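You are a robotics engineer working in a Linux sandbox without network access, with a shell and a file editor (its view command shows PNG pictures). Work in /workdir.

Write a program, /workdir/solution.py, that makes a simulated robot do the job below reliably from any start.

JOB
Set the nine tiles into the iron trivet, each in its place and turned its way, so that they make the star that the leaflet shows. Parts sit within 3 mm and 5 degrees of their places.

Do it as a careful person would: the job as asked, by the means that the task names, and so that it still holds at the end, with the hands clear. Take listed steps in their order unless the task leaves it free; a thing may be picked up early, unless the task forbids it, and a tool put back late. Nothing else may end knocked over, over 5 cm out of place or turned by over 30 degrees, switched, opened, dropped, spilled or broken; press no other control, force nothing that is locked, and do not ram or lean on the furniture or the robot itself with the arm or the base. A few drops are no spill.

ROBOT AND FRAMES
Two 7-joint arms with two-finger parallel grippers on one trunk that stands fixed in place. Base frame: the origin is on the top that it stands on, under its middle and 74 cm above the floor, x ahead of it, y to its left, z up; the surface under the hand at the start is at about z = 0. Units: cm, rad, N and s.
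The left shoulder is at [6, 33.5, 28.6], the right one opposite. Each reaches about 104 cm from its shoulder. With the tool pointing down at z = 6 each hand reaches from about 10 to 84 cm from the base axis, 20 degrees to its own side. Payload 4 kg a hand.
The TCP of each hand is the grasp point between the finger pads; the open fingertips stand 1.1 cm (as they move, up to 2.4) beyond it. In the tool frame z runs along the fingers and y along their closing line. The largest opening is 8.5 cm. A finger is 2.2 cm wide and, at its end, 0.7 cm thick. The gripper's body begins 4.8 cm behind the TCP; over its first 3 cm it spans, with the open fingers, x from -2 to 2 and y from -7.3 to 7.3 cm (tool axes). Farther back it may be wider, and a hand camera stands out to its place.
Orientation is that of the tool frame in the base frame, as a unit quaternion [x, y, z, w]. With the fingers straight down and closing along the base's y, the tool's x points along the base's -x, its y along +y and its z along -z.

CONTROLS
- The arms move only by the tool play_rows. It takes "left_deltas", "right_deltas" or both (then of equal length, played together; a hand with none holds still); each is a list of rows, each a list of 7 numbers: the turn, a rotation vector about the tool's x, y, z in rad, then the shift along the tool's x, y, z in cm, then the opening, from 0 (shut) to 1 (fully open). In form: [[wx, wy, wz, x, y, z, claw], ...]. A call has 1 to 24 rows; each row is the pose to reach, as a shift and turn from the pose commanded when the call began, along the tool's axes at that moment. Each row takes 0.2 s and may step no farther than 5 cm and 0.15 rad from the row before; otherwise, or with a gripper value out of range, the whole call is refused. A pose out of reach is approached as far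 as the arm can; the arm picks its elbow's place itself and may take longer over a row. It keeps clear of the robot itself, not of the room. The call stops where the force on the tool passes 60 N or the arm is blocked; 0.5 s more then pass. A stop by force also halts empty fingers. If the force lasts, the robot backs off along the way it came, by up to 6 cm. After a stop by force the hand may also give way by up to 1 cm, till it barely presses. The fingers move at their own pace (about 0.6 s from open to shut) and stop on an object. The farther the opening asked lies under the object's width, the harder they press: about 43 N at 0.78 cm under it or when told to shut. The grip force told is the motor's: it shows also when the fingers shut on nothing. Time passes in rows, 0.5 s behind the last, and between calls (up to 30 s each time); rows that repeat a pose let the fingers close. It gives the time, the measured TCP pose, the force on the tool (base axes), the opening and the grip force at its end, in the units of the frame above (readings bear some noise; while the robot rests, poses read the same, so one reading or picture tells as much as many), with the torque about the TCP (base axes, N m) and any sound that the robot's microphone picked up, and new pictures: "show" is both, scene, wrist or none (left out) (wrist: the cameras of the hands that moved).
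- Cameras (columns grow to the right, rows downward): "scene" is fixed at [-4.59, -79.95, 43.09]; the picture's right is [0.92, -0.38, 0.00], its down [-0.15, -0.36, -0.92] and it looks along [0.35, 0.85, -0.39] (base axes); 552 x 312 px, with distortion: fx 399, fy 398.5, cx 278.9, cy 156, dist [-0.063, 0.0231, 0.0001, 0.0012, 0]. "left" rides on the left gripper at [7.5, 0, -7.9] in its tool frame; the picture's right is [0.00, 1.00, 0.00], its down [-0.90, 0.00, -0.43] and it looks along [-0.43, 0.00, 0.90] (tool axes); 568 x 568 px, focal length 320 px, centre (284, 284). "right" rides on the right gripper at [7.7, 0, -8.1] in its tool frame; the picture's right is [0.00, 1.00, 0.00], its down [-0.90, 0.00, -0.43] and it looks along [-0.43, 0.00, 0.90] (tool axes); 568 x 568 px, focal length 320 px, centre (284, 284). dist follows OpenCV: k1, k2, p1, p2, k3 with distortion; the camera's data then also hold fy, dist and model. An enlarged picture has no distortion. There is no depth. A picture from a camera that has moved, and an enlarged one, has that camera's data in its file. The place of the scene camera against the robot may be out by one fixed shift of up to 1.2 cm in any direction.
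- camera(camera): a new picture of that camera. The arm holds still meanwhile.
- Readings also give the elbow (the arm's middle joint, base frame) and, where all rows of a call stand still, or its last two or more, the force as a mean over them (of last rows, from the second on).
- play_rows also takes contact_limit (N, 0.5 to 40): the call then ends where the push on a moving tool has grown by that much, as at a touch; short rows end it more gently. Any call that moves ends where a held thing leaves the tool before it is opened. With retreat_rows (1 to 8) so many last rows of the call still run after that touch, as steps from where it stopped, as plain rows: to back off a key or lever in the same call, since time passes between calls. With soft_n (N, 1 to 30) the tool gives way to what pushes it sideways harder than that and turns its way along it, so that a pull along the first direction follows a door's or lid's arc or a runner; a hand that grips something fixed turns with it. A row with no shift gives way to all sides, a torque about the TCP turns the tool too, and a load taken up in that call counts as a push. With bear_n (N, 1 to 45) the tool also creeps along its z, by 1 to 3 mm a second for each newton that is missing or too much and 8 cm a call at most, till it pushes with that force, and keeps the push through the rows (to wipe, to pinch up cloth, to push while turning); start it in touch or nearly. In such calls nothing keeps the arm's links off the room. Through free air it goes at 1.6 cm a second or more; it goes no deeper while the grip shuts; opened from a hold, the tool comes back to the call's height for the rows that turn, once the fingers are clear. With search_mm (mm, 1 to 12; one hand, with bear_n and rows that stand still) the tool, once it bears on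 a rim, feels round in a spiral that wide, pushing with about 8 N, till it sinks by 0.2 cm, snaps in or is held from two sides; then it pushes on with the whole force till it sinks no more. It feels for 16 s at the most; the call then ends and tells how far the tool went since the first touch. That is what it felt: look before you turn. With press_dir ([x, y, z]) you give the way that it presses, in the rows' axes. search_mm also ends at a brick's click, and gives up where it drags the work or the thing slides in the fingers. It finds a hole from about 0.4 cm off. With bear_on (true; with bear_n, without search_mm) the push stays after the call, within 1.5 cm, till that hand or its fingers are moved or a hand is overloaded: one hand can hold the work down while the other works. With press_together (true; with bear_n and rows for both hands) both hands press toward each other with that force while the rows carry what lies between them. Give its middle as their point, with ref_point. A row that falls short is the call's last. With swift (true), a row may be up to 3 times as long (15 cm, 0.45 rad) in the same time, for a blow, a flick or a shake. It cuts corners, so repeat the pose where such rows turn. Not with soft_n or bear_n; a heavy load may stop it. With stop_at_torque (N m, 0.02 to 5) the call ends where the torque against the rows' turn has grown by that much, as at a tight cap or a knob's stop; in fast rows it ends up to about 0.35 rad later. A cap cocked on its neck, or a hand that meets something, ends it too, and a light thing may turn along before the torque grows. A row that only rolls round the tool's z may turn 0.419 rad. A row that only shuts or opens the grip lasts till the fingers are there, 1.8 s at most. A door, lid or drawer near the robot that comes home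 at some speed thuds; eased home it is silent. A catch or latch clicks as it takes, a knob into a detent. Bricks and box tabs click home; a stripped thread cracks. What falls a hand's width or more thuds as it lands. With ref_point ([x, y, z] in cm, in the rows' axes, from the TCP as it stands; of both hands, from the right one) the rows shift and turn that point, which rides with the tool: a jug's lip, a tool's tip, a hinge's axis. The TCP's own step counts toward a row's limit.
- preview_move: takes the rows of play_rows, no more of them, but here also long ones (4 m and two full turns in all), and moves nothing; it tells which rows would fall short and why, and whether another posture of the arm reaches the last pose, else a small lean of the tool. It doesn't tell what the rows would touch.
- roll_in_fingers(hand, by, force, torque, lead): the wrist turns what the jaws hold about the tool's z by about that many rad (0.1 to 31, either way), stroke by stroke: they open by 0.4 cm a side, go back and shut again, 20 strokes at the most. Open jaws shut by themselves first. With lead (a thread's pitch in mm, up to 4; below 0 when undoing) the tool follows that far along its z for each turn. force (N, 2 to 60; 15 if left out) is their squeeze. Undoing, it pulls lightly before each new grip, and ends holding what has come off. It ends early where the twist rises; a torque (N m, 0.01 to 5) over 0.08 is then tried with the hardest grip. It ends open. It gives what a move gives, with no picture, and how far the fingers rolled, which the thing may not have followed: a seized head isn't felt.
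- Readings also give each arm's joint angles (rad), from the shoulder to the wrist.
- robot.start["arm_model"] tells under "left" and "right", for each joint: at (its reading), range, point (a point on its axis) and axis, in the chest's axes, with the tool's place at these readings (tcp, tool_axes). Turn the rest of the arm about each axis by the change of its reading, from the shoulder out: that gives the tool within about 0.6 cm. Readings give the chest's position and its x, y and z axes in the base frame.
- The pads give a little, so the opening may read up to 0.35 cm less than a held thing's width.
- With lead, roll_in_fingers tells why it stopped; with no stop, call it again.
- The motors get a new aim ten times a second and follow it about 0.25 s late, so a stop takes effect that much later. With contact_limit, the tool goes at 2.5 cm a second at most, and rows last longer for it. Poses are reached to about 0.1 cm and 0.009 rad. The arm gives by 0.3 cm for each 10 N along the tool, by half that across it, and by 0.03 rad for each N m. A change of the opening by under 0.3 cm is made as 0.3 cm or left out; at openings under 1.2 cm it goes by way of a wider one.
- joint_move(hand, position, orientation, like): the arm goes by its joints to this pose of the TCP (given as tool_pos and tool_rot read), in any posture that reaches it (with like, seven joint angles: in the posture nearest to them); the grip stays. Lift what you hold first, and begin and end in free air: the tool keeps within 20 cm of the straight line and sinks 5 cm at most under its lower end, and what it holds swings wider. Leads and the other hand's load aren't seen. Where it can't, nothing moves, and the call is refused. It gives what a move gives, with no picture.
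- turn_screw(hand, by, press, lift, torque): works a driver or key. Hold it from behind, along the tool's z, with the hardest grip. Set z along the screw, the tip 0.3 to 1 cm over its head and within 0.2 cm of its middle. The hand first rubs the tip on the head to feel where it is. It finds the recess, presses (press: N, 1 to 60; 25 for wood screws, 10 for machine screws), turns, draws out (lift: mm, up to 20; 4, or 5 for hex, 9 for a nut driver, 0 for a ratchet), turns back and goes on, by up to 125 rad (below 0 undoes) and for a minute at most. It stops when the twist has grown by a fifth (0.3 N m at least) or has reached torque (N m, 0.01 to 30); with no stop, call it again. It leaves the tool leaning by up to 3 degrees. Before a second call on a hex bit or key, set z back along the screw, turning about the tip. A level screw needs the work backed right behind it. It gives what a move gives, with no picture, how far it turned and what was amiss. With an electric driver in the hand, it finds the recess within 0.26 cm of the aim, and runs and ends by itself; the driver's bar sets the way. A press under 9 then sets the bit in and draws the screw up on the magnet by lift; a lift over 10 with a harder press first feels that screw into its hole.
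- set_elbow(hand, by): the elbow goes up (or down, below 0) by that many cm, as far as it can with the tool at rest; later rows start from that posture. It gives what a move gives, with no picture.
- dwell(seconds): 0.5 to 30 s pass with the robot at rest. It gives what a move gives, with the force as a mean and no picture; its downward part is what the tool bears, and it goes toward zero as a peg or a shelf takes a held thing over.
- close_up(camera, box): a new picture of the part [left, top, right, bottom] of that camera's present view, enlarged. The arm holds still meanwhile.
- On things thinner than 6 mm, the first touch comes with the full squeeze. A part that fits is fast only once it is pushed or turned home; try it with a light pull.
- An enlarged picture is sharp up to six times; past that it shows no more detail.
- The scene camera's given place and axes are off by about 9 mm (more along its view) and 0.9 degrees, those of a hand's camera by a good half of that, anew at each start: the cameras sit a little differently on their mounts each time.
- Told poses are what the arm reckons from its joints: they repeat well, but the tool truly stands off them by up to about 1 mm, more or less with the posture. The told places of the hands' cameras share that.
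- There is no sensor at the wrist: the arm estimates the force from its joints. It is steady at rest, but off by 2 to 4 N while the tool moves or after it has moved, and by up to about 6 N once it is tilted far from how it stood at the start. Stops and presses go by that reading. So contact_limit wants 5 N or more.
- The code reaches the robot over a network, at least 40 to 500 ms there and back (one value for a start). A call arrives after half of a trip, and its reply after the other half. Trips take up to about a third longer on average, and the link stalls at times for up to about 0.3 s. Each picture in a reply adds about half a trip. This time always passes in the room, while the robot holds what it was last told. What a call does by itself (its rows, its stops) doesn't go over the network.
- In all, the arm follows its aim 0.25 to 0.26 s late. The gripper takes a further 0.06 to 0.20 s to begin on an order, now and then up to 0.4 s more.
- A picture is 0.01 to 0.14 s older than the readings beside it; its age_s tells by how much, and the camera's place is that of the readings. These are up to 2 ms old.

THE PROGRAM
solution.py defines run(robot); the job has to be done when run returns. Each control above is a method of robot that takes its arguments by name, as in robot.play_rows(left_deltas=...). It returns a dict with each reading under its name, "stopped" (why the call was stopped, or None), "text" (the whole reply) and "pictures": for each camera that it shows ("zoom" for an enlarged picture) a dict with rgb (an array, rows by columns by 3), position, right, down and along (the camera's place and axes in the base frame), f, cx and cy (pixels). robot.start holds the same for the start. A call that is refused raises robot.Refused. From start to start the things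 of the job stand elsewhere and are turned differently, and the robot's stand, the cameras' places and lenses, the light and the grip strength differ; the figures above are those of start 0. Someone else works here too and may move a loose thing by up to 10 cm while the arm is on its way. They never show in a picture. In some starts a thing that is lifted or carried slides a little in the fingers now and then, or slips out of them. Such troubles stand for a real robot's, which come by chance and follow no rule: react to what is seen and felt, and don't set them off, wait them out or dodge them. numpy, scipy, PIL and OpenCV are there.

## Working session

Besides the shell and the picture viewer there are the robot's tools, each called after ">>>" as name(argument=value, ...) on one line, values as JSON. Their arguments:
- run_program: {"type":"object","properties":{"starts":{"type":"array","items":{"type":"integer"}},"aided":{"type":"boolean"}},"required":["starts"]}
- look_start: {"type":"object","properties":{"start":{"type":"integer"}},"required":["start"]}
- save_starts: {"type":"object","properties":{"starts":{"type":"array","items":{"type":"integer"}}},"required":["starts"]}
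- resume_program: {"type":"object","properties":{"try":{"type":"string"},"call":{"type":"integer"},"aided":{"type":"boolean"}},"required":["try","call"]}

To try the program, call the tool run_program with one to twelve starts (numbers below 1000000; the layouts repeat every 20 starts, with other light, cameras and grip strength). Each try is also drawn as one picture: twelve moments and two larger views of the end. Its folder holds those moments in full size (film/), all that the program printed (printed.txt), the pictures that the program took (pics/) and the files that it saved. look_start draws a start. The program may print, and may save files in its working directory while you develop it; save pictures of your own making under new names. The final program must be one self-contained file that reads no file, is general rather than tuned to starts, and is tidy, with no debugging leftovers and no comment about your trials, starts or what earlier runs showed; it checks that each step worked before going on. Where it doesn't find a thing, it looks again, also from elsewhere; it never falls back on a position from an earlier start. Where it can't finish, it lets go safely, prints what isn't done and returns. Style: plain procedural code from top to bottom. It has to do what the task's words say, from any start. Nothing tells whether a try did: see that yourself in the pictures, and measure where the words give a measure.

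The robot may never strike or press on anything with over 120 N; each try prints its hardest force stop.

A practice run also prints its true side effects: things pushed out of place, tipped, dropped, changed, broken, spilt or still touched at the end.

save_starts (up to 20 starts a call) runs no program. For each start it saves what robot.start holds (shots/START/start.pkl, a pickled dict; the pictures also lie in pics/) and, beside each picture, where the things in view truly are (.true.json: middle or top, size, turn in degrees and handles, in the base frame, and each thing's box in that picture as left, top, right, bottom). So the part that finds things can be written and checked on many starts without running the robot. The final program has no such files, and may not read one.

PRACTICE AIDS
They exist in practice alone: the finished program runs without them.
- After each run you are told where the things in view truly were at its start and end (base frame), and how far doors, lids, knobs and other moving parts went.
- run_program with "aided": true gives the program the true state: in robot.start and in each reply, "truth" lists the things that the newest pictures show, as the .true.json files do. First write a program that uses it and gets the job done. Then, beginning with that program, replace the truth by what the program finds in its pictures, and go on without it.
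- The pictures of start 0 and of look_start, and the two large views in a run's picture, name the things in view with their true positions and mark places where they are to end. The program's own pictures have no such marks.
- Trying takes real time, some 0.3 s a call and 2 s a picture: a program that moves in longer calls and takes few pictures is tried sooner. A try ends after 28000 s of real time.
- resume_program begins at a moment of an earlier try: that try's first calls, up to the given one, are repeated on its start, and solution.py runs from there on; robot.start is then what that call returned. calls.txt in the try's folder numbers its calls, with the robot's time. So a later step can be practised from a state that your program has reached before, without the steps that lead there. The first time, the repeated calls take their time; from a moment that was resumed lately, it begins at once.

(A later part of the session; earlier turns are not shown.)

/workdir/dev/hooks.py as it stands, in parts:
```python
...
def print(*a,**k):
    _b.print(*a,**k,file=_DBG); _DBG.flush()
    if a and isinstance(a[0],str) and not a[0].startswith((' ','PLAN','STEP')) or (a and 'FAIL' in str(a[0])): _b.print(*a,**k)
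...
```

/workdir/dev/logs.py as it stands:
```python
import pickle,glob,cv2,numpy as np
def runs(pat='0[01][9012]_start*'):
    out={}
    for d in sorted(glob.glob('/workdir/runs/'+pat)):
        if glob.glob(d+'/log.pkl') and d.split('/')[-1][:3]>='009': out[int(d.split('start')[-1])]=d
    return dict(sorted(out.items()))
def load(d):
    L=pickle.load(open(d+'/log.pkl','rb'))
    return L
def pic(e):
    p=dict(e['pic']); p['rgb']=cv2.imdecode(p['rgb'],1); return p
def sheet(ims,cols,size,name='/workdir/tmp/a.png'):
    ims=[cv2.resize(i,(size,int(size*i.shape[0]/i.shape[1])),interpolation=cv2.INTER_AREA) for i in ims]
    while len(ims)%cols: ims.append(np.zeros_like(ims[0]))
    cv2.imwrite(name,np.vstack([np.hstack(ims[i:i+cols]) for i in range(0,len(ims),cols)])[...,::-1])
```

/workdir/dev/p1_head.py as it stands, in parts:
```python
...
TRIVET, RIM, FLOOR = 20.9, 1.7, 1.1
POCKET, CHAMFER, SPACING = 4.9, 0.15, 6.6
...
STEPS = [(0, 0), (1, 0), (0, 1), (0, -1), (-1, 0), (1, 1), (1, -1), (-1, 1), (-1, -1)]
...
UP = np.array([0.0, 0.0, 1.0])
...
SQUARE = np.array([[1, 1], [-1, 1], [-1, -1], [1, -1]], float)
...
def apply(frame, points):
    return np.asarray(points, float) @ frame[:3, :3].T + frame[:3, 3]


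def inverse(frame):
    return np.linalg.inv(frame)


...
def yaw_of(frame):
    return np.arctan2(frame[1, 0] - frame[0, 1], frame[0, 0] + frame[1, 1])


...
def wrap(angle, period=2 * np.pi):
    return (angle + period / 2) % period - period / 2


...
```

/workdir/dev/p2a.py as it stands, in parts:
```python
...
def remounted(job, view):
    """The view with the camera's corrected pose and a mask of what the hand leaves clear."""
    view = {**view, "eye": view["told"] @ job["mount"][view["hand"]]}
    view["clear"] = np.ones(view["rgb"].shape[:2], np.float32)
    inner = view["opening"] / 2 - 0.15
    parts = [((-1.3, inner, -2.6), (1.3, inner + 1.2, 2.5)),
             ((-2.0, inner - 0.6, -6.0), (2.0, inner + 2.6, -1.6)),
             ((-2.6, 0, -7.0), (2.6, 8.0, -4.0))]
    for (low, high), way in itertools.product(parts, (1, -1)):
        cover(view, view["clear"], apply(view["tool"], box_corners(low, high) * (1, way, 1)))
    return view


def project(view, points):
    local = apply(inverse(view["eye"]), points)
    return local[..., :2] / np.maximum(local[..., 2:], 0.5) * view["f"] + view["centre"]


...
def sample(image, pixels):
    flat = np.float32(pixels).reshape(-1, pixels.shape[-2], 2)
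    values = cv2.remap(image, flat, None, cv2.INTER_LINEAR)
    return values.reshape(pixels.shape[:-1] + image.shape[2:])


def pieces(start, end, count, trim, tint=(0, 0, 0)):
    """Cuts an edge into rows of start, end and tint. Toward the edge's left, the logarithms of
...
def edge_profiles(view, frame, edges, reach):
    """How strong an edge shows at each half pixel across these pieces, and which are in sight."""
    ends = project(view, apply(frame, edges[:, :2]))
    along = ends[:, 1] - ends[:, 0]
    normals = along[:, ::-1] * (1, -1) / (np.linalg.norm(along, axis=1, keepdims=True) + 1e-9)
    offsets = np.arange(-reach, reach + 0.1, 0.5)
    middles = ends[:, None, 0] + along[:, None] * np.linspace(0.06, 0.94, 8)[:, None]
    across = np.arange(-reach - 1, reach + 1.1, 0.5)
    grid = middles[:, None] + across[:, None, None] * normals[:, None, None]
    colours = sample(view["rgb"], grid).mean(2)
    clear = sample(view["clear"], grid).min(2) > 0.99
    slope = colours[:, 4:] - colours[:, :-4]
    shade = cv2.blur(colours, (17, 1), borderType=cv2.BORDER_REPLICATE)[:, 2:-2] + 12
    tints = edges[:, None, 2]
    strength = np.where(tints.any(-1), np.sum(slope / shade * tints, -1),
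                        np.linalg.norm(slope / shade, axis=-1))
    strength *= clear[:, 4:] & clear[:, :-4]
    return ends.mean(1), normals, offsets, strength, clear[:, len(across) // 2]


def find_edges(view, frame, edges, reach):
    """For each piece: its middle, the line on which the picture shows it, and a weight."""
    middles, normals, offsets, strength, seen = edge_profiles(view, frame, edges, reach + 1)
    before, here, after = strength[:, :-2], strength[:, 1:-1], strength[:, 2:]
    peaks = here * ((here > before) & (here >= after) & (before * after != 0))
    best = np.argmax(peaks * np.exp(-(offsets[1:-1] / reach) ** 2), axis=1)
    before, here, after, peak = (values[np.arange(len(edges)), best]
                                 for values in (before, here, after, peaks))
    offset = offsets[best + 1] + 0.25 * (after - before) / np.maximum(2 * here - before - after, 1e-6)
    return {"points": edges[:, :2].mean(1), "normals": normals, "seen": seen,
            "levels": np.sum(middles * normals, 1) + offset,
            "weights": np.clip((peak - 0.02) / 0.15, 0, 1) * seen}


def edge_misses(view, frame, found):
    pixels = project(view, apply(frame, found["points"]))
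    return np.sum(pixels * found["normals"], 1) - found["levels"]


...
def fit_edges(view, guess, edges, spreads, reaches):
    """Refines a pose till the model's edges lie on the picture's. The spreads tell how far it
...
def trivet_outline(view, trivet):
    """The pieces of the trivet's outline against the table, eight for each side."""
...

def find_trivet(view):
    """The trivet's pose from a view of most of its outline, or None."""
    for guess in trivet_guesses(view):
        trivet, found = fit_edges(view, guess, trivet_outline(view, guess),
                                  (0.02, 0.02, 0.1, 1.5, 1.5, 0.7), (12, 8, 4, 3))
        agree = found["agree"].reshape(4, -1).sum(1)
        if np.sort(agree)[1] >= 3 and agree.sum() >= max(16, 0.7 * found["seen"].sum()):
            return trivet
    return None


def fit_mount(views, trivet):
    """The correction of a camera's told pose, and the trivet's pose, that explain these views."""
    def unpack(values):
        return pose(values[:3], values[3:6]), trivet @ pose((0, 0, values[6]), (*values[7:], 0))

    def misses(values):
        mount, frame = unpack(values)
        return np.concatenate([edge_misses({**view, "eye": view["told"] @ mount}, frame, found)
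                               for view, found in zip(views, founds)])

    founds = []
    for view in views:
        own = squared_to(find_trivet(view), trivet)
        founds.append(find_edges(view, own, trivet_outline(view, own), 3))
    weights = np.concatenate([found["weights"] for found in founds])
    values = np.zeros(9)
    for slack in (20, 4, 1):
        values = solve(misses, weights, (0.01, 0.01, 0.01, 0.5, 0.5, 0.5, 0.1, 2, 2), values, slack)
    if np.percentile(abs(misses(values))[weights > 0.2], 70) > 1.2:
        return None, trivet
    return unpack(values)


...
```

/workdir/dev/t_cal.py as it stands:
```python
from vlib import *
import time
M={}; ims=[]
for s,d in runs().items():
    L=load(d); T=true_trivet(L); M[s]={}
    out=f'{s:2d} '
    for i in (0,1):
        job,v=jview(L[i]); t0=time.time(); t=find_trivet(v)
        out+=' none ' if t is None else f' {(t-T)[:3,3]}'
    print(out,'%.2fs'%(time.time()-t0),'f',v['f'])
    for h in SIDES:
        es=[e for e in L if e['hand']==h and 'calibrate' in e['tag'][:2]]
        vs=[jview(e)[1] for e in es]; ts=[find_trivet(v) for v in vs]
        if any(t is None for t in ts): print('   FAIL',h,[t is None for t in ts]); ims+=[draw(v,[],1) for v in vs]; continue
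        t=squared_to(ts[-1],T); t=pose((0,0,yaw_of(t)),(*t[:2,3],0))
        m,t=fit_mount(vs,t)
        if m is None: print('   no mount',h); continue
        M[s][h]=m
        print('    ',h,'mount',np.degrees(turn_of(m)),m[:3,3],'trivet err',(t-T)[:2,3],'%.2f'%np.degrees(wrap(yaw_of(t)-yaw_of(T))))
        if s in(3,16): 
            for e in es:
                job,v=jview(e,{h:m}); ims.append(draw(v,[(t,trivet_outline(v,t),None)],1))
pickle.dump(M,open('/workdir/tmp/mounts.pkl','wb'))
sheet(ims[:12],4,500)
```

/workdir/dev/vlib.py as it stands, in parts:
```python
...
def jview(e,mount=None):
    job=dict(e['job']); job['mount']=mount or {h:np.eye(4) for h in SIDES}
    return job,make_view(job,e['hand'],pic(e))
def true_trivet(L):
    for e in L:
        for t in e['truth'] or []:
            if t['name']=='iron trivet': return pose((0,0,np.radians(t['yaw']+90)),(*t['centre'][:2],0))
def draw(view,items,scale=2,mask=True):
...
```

View /workdir/tmp/a.png

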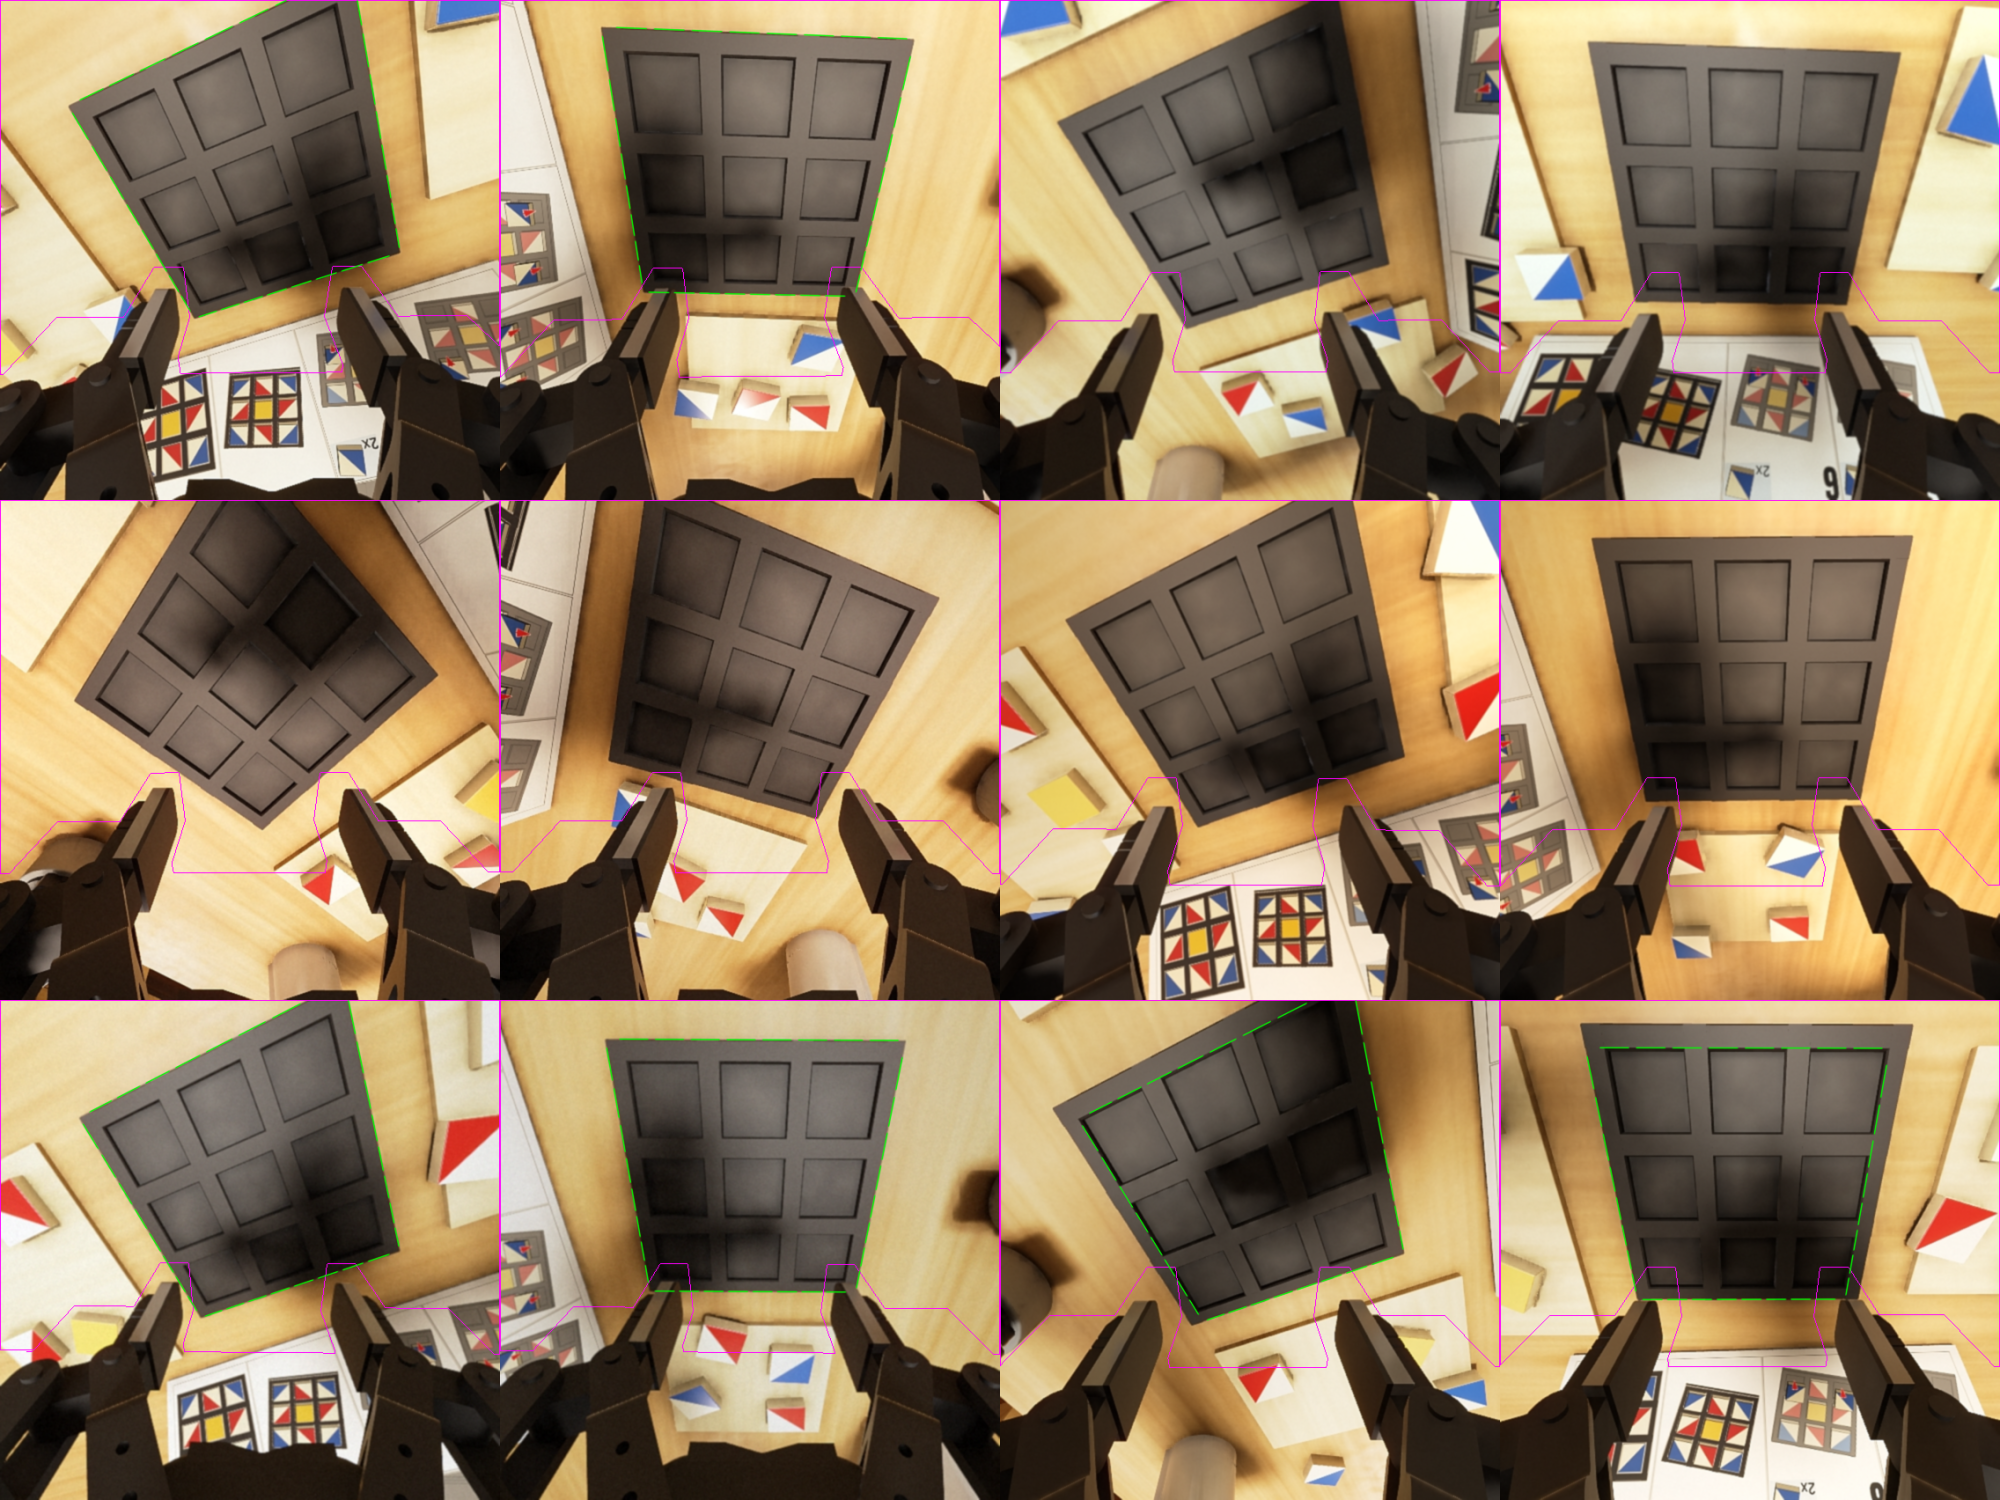

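```bash
cd /workdir/dev && python - <<'E'
s=open('p2a.py').read()
s=s.replace("""    parts = [((-1.3, inner, -2.6), (1.3, inner + 1.2, 2.5)),
             ((-2.0, inner - 0.6, -6.0), (2.0, inner + 2.6, -1.6)),
             ((-2.6, 0, -7.0), (2.6, 8.0, -4.0))]""","""    parts = [((-1.2, inner, -2.6), (1.2, inner + 1.2, 2.3)),
             ((-1.7, inner - 0.3, -6.0), (1.7, inner + 2.6, -2.0)),
             ((-2.2, 0, -7.0), (2.2, 8.0, -4.9))]""")
s=s.replace("""    slope = colours[:, 4:] - colours[:, :-4]
    shade = cv2.blur(colours, (17, 1), borderType=cv2.BORDER_REPLICATE)[:, 2:-2] + 12
    tints = edges[:, None, 2]
    strength = np.where(tints.any(-1), np.sum(slope / shade * tints, -1),
                        np.linalg.norm(slope / shade, axis=-1))
""","""    slope = (colours[:, 4:] - colours[:, :-4]) / (colours.max(1, keepdims=True) + 12)
    tints = edges[:, None, 2]
    strength = np.where(tints.any(-1), np.sum(slope * tints, -1), np.linalg.norm(slope, axis=-1))
""")
s=s.replace('''np.clip((peak - 0.02) / 0.15, 0, 1)''','''np.clip((peak - 0.015) / 0.1, 0, 1)''')
s=s.replace("""        trivet, found = fit_edges(view, guess, trivet_outline(view, guess),
                                  (0.02, 0.02, 0.1, 1.5, 1.5, 0.7), (12, 8, 4, 3))
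        agree = found["agree"].reshape(4, -1).sum(1)
""","""        trivet, found = fit_edges(view, guess, trivet_outline(view, guess),
                                  (0.02, 0.02, 0.1, 1.5, 1.5, 1.0), (30, 16, 8, 4, 3))
        agree = (found["agree"] & darker_inside(view, trivet, found)).reshape(4, -1).sum(1)
""")
s=s.replace('''def find_trivet(view):''','''def darker_inside(view, trivet, found):
    """For each piece of the outline, whether iron lies inside it and the light table outside."""
    inner, outer = (sample(view["rgb"], project(view, apply(trivet, found["points"] * (by, by, 1))))
                    for by in (0.94, 1.06))
    return outer[:, 0] > 1.35 * inner[:, 0] + 8


def find_trivet(view):''')
s=s.replace("(0.01, 0.01, 0.01, 0.5, 0.5, 0.5, 0.1, 2, 2)","(0.01, 0.01, 0.01, 0.5, 0.5, 1.0, 0.1, 2, 2)")
open('p2a.py','w').write(s)
s=open('t_cal.py').read()
s=s.replace("and 'calibrate' in e['tag'][:2]]","and ('calibrate' in e['tag'][:2] or e['tag'][0]=='find_layout')]").replace("print(out,","0 and print(out,").replace("print('    ',h,","print(s,h,")
open('t_cal.py','w').write(s)
E
python t_cal.py
```

```text
0 left mount [-0.28  0.8  -0.11] [ 0.52 -0.43 -1.63] trivet err [0.03 0.07] 0.10
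0 right mount [-0.04 -0.09  0.25] [-0.1  -0.24  0.05] trivet err [ 0.02 -0.01] 0.20
1 left mount [-0.57 -0.32 -0.42] [ 0.31  0.35 -0.43] trivet err [ 0.1  -0.02] -0.51
1 right mount [-0.18 -0.16  0.24] [-0.45 -0.17 -0.  ] trivet err [ 0.04 -0.02] 0.37
2 left mount [-0.54 -0.42  0.46] [-0.04  0.69  0.04] trivet err [-0.02 -0.03] -0.27
2 right mount [-0.01 -0.08 -0.18] [ 0.66 -0.18  0.49] trivet err [ 0.   -0.04] 0.11
3 left mount [-0.31  0.18  0.33] [-0.43  0.44  0.56] trivet err [-0.06  0.03] 0.23
3 right mount [-0.28  0.54  0.32] [ 0.27 -0.76  0.54] trivet err [-0.07 -0.01] 0.45
4 left mount [0.03 0.18 0.5 ] [-0.07 -0.17 -0.49] trivet err [0.06 0.  ] -0.13
4 right mount [-0.25  0.17 -0.6 ] [ 0.03  0.37 -0.16] trivet err [0.07 0.02] 0.27
5 left mount [ 0.03 -0.07 -0.37] [ 0.15 -0.11 -0.31] trivet err [0.09 0.01] 0.44
5 right mount [-0.35  0.08  0.49] [-0.2  -0.39 -0.13] trivet err [ 0.05 -0.03] 0.66
6 left mount [-0.45  0.2   0.52] [ 0.13  0.65 -0.6 ] trivet err [-0.02 -0.04] -0.17
6 right mount [ 0.1  -0.39 -0.52] [-0.14  0.3   0.9 ] trivet err [0.  0.1] 0.22
7 left mount [-0.24 -0.64  0.45] [-0.07 -0.22 -0.09] trivet err [0.02 0.03] -0.28
7 right mount [ 0.22  0.31 -0.41] [-0.09 -0.59  0.34] trivet err [-0.    0.04] 0.17
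8 left mount [-0.3  -0.1   0.41] [-0.37 -0.23  0.9 ] trivet err [-0.1  -0.01] -0.05
8 right mount [0.1  0.3  0.32] [-0.33  0.02  0.2 ] trivet err [-0.13 -0.04] -0.04
9 left mount [ 0.15  0.01 -0.25] [ 0.52 -0.3   0.7 ] trivet err [-0.02  0.02] -0.18
9 right mount [-0.12  0.43 -0.16] [-0.11  0.41 -0.49] trivet err [ 0.01 -0.03] 0.27
10 left mount [-0.3   0.23  1.16] [-0.03 -0.12 -0.23] trivet err [-0.   -0.04] -1.59
10 right mount [ 0.37 -0.25  0.23] [ 0.48 -0.12 -0.41] trivet err [ 0.11 -0.12] -0.59
11 left mount [ 0.57  0.21 -0.04] [0.24 0.26 0.19] trivet err [-0.01 -0.04] -0.16
11 right mount [ 0.19 -0.4   0.13] [ 0.27 -0.9  -0.27] trivet err [ 0.05 -0.08] -0.16
12 left mount [ 0.19  0.02 -0.13] [-0.03 -0.35 -0.11] trivet err [-0.03  0.04] -0.07
12 right mount [-0.62  0.03 -0.36] [ 0.24  0.11 -0.52] trivet err [-0.04  0.05] 0.19
13 left mount [-0.42 -0.06 -0.75] [-0.17  0.83 -0.43] trivet err [0.01 0.07] 0.12
13 right mount [-0.83 -0.23 -0.2 ] [ 0.19  0.14 -0.3 ] trivet err [-0.04 -0.02] 0.34
14 left mount [ 0.02 -0.31 -0.1 ] [ 0.2  -0.41 -0.29] trivet err [ 0.16 -0.15] -0.78
14 right mount [ 0.35 -0.26  0.06] [-0.53 -0.11 -0.27] trivet err [ 0.14 -0.1 ] 0.24
15 left mount [-0.06  0.33  0.3 ] [ 0.37  0.05 -0.3 ] trivet err [0.02 0.02] -0.18
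15 right mount [ 0.16  0.26 -0.23] [-0.42 -0.71  0.6 ] trivet err [0.02 0.01] -0.10
16 left mount [-0.24 -0.28 -0.33] [-0.37  0.54 -0.29] trivet err [-0.01 -0.01] 0.06
16 right mount [-0.08  0.26  0.11] [ 0.02 -0.06  1.66] trivet err [-0.04 -0.01] 0.17
17 left mount [ 0.07 -0.2   0.16] [-0.54  0.48 -0.14] trivet err [0.03 0.07] 0.00
17 right mount [0.07 0.04 0.51] [ 0.58  0.33 -1.66] trivet err [0.06 0.02] 0.14
18 left mount [-0.26 -0.59  0.23] [-0.38  0.08 -1.16] trivet err [ 0.   -0.01] -0.15
18 right mount [ 0.36 -0.1  -0.07] [ 0.31 -0.77 -0.57] trivet err [-0.   -0.02] 0.02
19 left mount [-0.42  0.57  0.07] [ 0.15 -0.05 -0.16] trivet err [ 0.01 -0.11] -0.34
19 right mount [-0.33 -0.02 -0.33] [ 0.35 -0.1   0.92] trivet err [ 0.02 -0.02] 0.20
```

View /workdir/tmp/a.png

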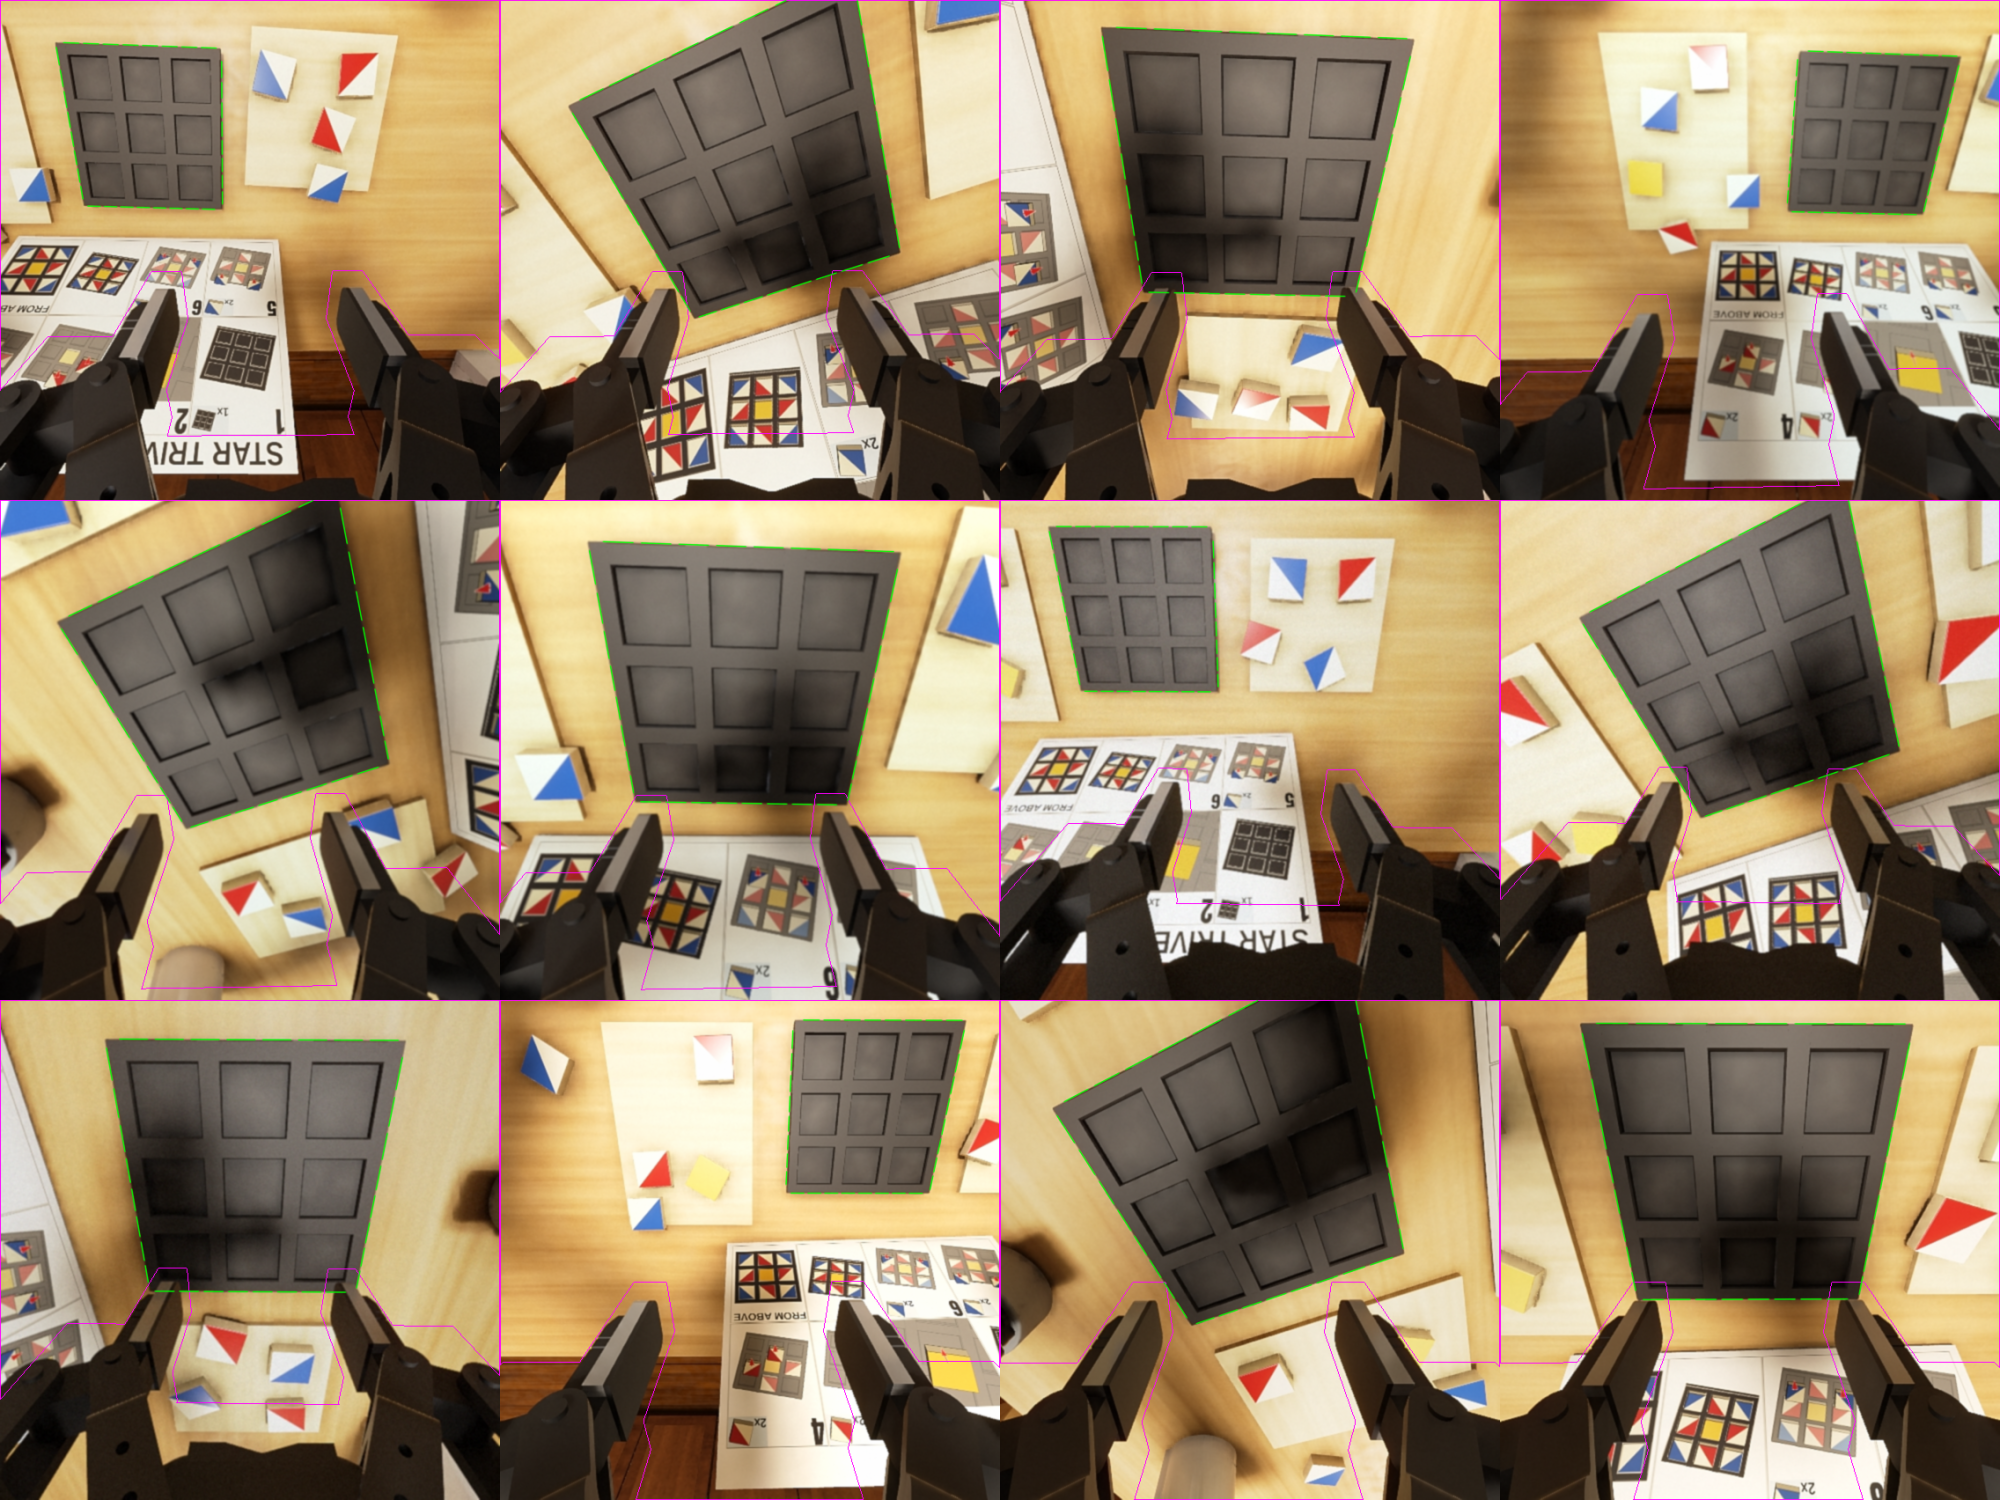

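```bash
cd /workdir/dev && cat > t_edge.py <<'E'
from vlib import *
M=pickle.load(open('../tmp/mounts.pkl','rb'))
ims=[]
for s,i in ((3,7),(3,10),(3,31),(16,13),(9,20),(4,28)):
    L=load(runs()[s]); job,v=jview(L[i],M[s]); T=true_trivet(L)
    im=np.uint8(255*(np.clip(v['rgb'],0,255)/255)**0.55); v2=dict(v,rgb=im)
    ed=[]
    for cx,cy in STEPS:
        for a,b in zip(SQUARE,np.roll(SQUARE,-1,0)):
            c=np.array([cx,cy])*SPACING; h=POCKET/2+CHAMFER
            ed+=pieces((*(c+a*h),RIM),(*(c+b*h),RIM),1,1.7)
    ims.append(draw(v2,[(T,trivet_outline(v,T),None),(T,np.array(ed),None)],2)[:1000])
sheet(ims,3,660)
E
python t_edge.py
```

```text
(no output)
```

View /workdir/tmp/a.png

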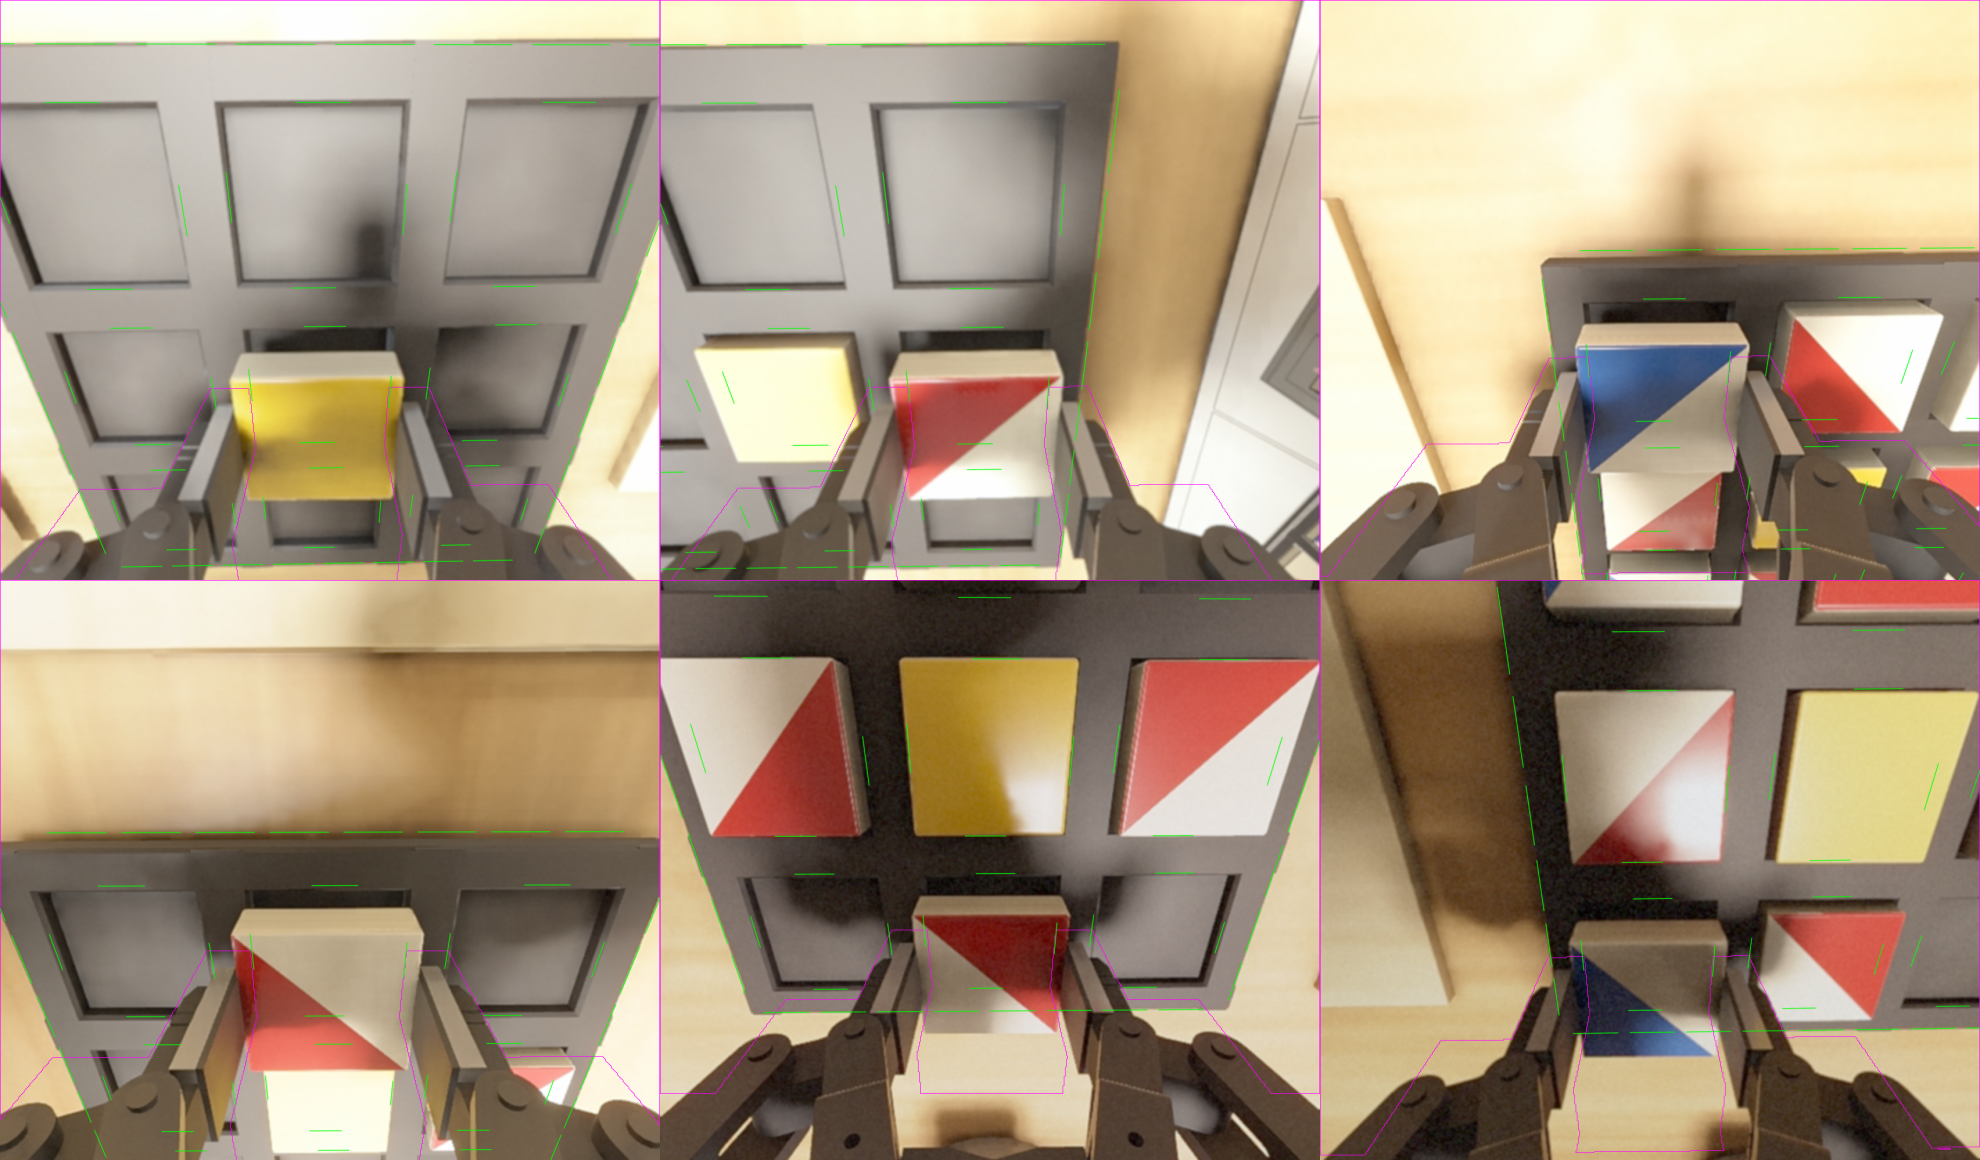

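```bash
cd /workdir/dev && cat > t_edge2.py <<'E'
from vlib import *
M=pickle.load(open('../tmp/mounts.pkl','rb'))
bot=[];top=[];pk=[]
for s,d in runs().items():
    L=load(d); T=true_trivet(L)
    if abs(wrap(yaw_of(T)))>0.01: continue
    for e in L:
        if e['tag'][0] not in('put_in','line_up','find_layout','look_at'): continue
        job,v=jview(e,M[s]); eye=apply(inverse(T),v['eye'][:3,3])
        ed=trivet_outline(v,T); isb=ed[:,0,2]==0; ed[isb,:2,2]=0.7
        f=find_edges(v,T,ed,8); ok=(f['weights']>.9)&darker_inside(v,T,f)
        m=edge_misses(v,T,f)
        for k in np.where(ok)[0]:
            P=f['points'][k]; n=np.zeros(3); a=np.argmax(abs(P[:2])); n[a]=np.sign(P[a]); out=eye@n-TRIVET/2
            d=UP if isb[k] else n
            g=(project(v,apply(T,P+d*.01))-project(v,apply(T,P)))@f['normals'][k]/.01
            if isb[k]:
                if out>2: bot.append((0.7-m[k]/g,out,eye[2]))
            else: top.append((-m[k]/g,out,eye[2],k%8))
        if e['tag'][0]=='line_up':
            for c in STEPS:
                if c in e['job']['done'] or c==e['step']: continue
                for a,b in zip(SQUARE,np.roll(SQUARE,-1,0)):
                    cc=np.array(c)*SPACING; h=2.5; n=np.r_[(a+b)/2,0]
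                    ed=np.array(pieces((*(cc+a*h),RIM),(*(cc+b*h),RIM),2,.5,(-.33,-.33,-.33)))
                    f=find_edges(v,T,ed,4); m=edge_misses(v,T,f)
                    for k in np.where(f['weights']>.3)[0]:
                        P=f['points'][k]; g=(project(v,apply(T,P+n*.01))-project(v,apply(T,P)))@f['normals'][k]/.01
                        pk.append((h-m[k]/g,(P-eye)@n/(eye[2]-RIM)))
bot,top,pk=map(np.array,(bot,top,pk))
q=lambda x:(len(x),np.percentile(x,[10,25,50,75,90]).round(3) if len(x) else None)
np.set_printoptions(precision=3)
for lo,hi in((2,4),(4,7),(7,20)): print('bottom z',lo,hi,q(bot[(bot[:,1]>lo)&(bot[:,1]<hi)&(bot[:,2]<20),0]),q(bot[(bot[:,1]>lo)&(bot[:,1]<hi)&(bot[:,2]>20),0]))
for lo,hi in((-30,-15),(-15,-8),(-8,-3),(-3,0)): print('top off',lo,hi,q(top[(top[:,1]>lo)&(top[:,1]<hi)&(top[:,2]<20),0]),q(top[(top[:,1]>lo)&(top[:,1]<hi)&(top[:,2]>20),0]))
for k in range(8): print('piece',k,q(top[(top[:,3]==k)&(top[:,2]<20),0]))
for lo,hi in((-2,-.4),(-.4,-.1),(-.1,.1),(.1,.4),(.4,.8),(.8,2)): print('pocket',lo,hi,q(pk[(pk[:,1]>lo)&(pk[:,1]<hi),0]))
E
python t_edge2.py
```

```text
bottom z 2 4 (410, array([-0.535, -0.145,  0.414,  0.773,  1.   ])) (0, None)
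bottom z 4 7 (283, array([-0.34 ,  0.002,  0.283,  0.625,  0.813])) (253, array([-0.606, -0.001,  0.369,  0.694,  0.938]))
bottom z 7 20 (5, array([-0.138, -0.131, -0.114, -0.114, -0.1  ])) (30, array([-0.44 ,  0.314,  0.664,  0.915,  0.992]))
top off -30 -15 (341, array([0.019, 0.074, 0.14 , 0.209, 0.282])) (659, array([-0.085, -0.046, -0.002,  0.046,  0.101]))
top off -15 -8 (941, array([-0.067, -0.029,  0.014,  0.059,  0.101])) (1137, array([-0.078, -0.038,  0.001,  0.037,  0.076]))
top off -8 -3 (721, array([-0.066, -0.036, -0.003,  0.031,  0.056])) (880, array([-0.081, -0.038,  0.   ,  0.036,  0.073]))
top off -3 0 (382, array([-0.077, -0.029,  0.01 ,  0.047,  0.068])) (0, None)
piece 0 (278, array([-0.048, -0.013,  0.028,  0.075,  0.156]))
piece 1 (278, array([-0.066, -0.032,  0.005,  0.058,  0.124]))
piece 2 (342, array([-0.039, -0.003,  0.039,  0.093,  0.173]))
piece 3 (299, array([-0.062, -0.032,  0.006,  0.053,  0.109]))
piece 4 (302, array([-0.069, -0.037,  0.001,  0.046,  0.099]))
piece 5 (345, array([-0.054, -0.006,  0.033,  0.085,  0.155]))
piece 6 (267, array([-0.076, -0.037,  0.005,  0.046,  0.101]))
piece 7 (276, array([-0.079, -0.032,  0.012,  0.047,  0.119]))
pocket -2 -0.4 (331, array([2.367, 2.423, 2.49 , 2.558, 2.623]))
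pocket -0.4 -0.1 (257, array([2.435, 2.485, 2.525, 2.553, 2.588]))
pocket -0.1 0.1 (58, array([2.418, 2.455, 2.567, 2.586, 2.626]))
pocket 0.1 0.4 (799, array([2.407, 2.472, 2.559, 2.611, 2.643]))
pocket 0.4 0.8 (304, array([2.424, 2.449, 2.485, 2.599, 2.647]))
pocket 0.8 2 (279, array([2.378, 2.424, 2.493, 2.58 , 2.697]))
```

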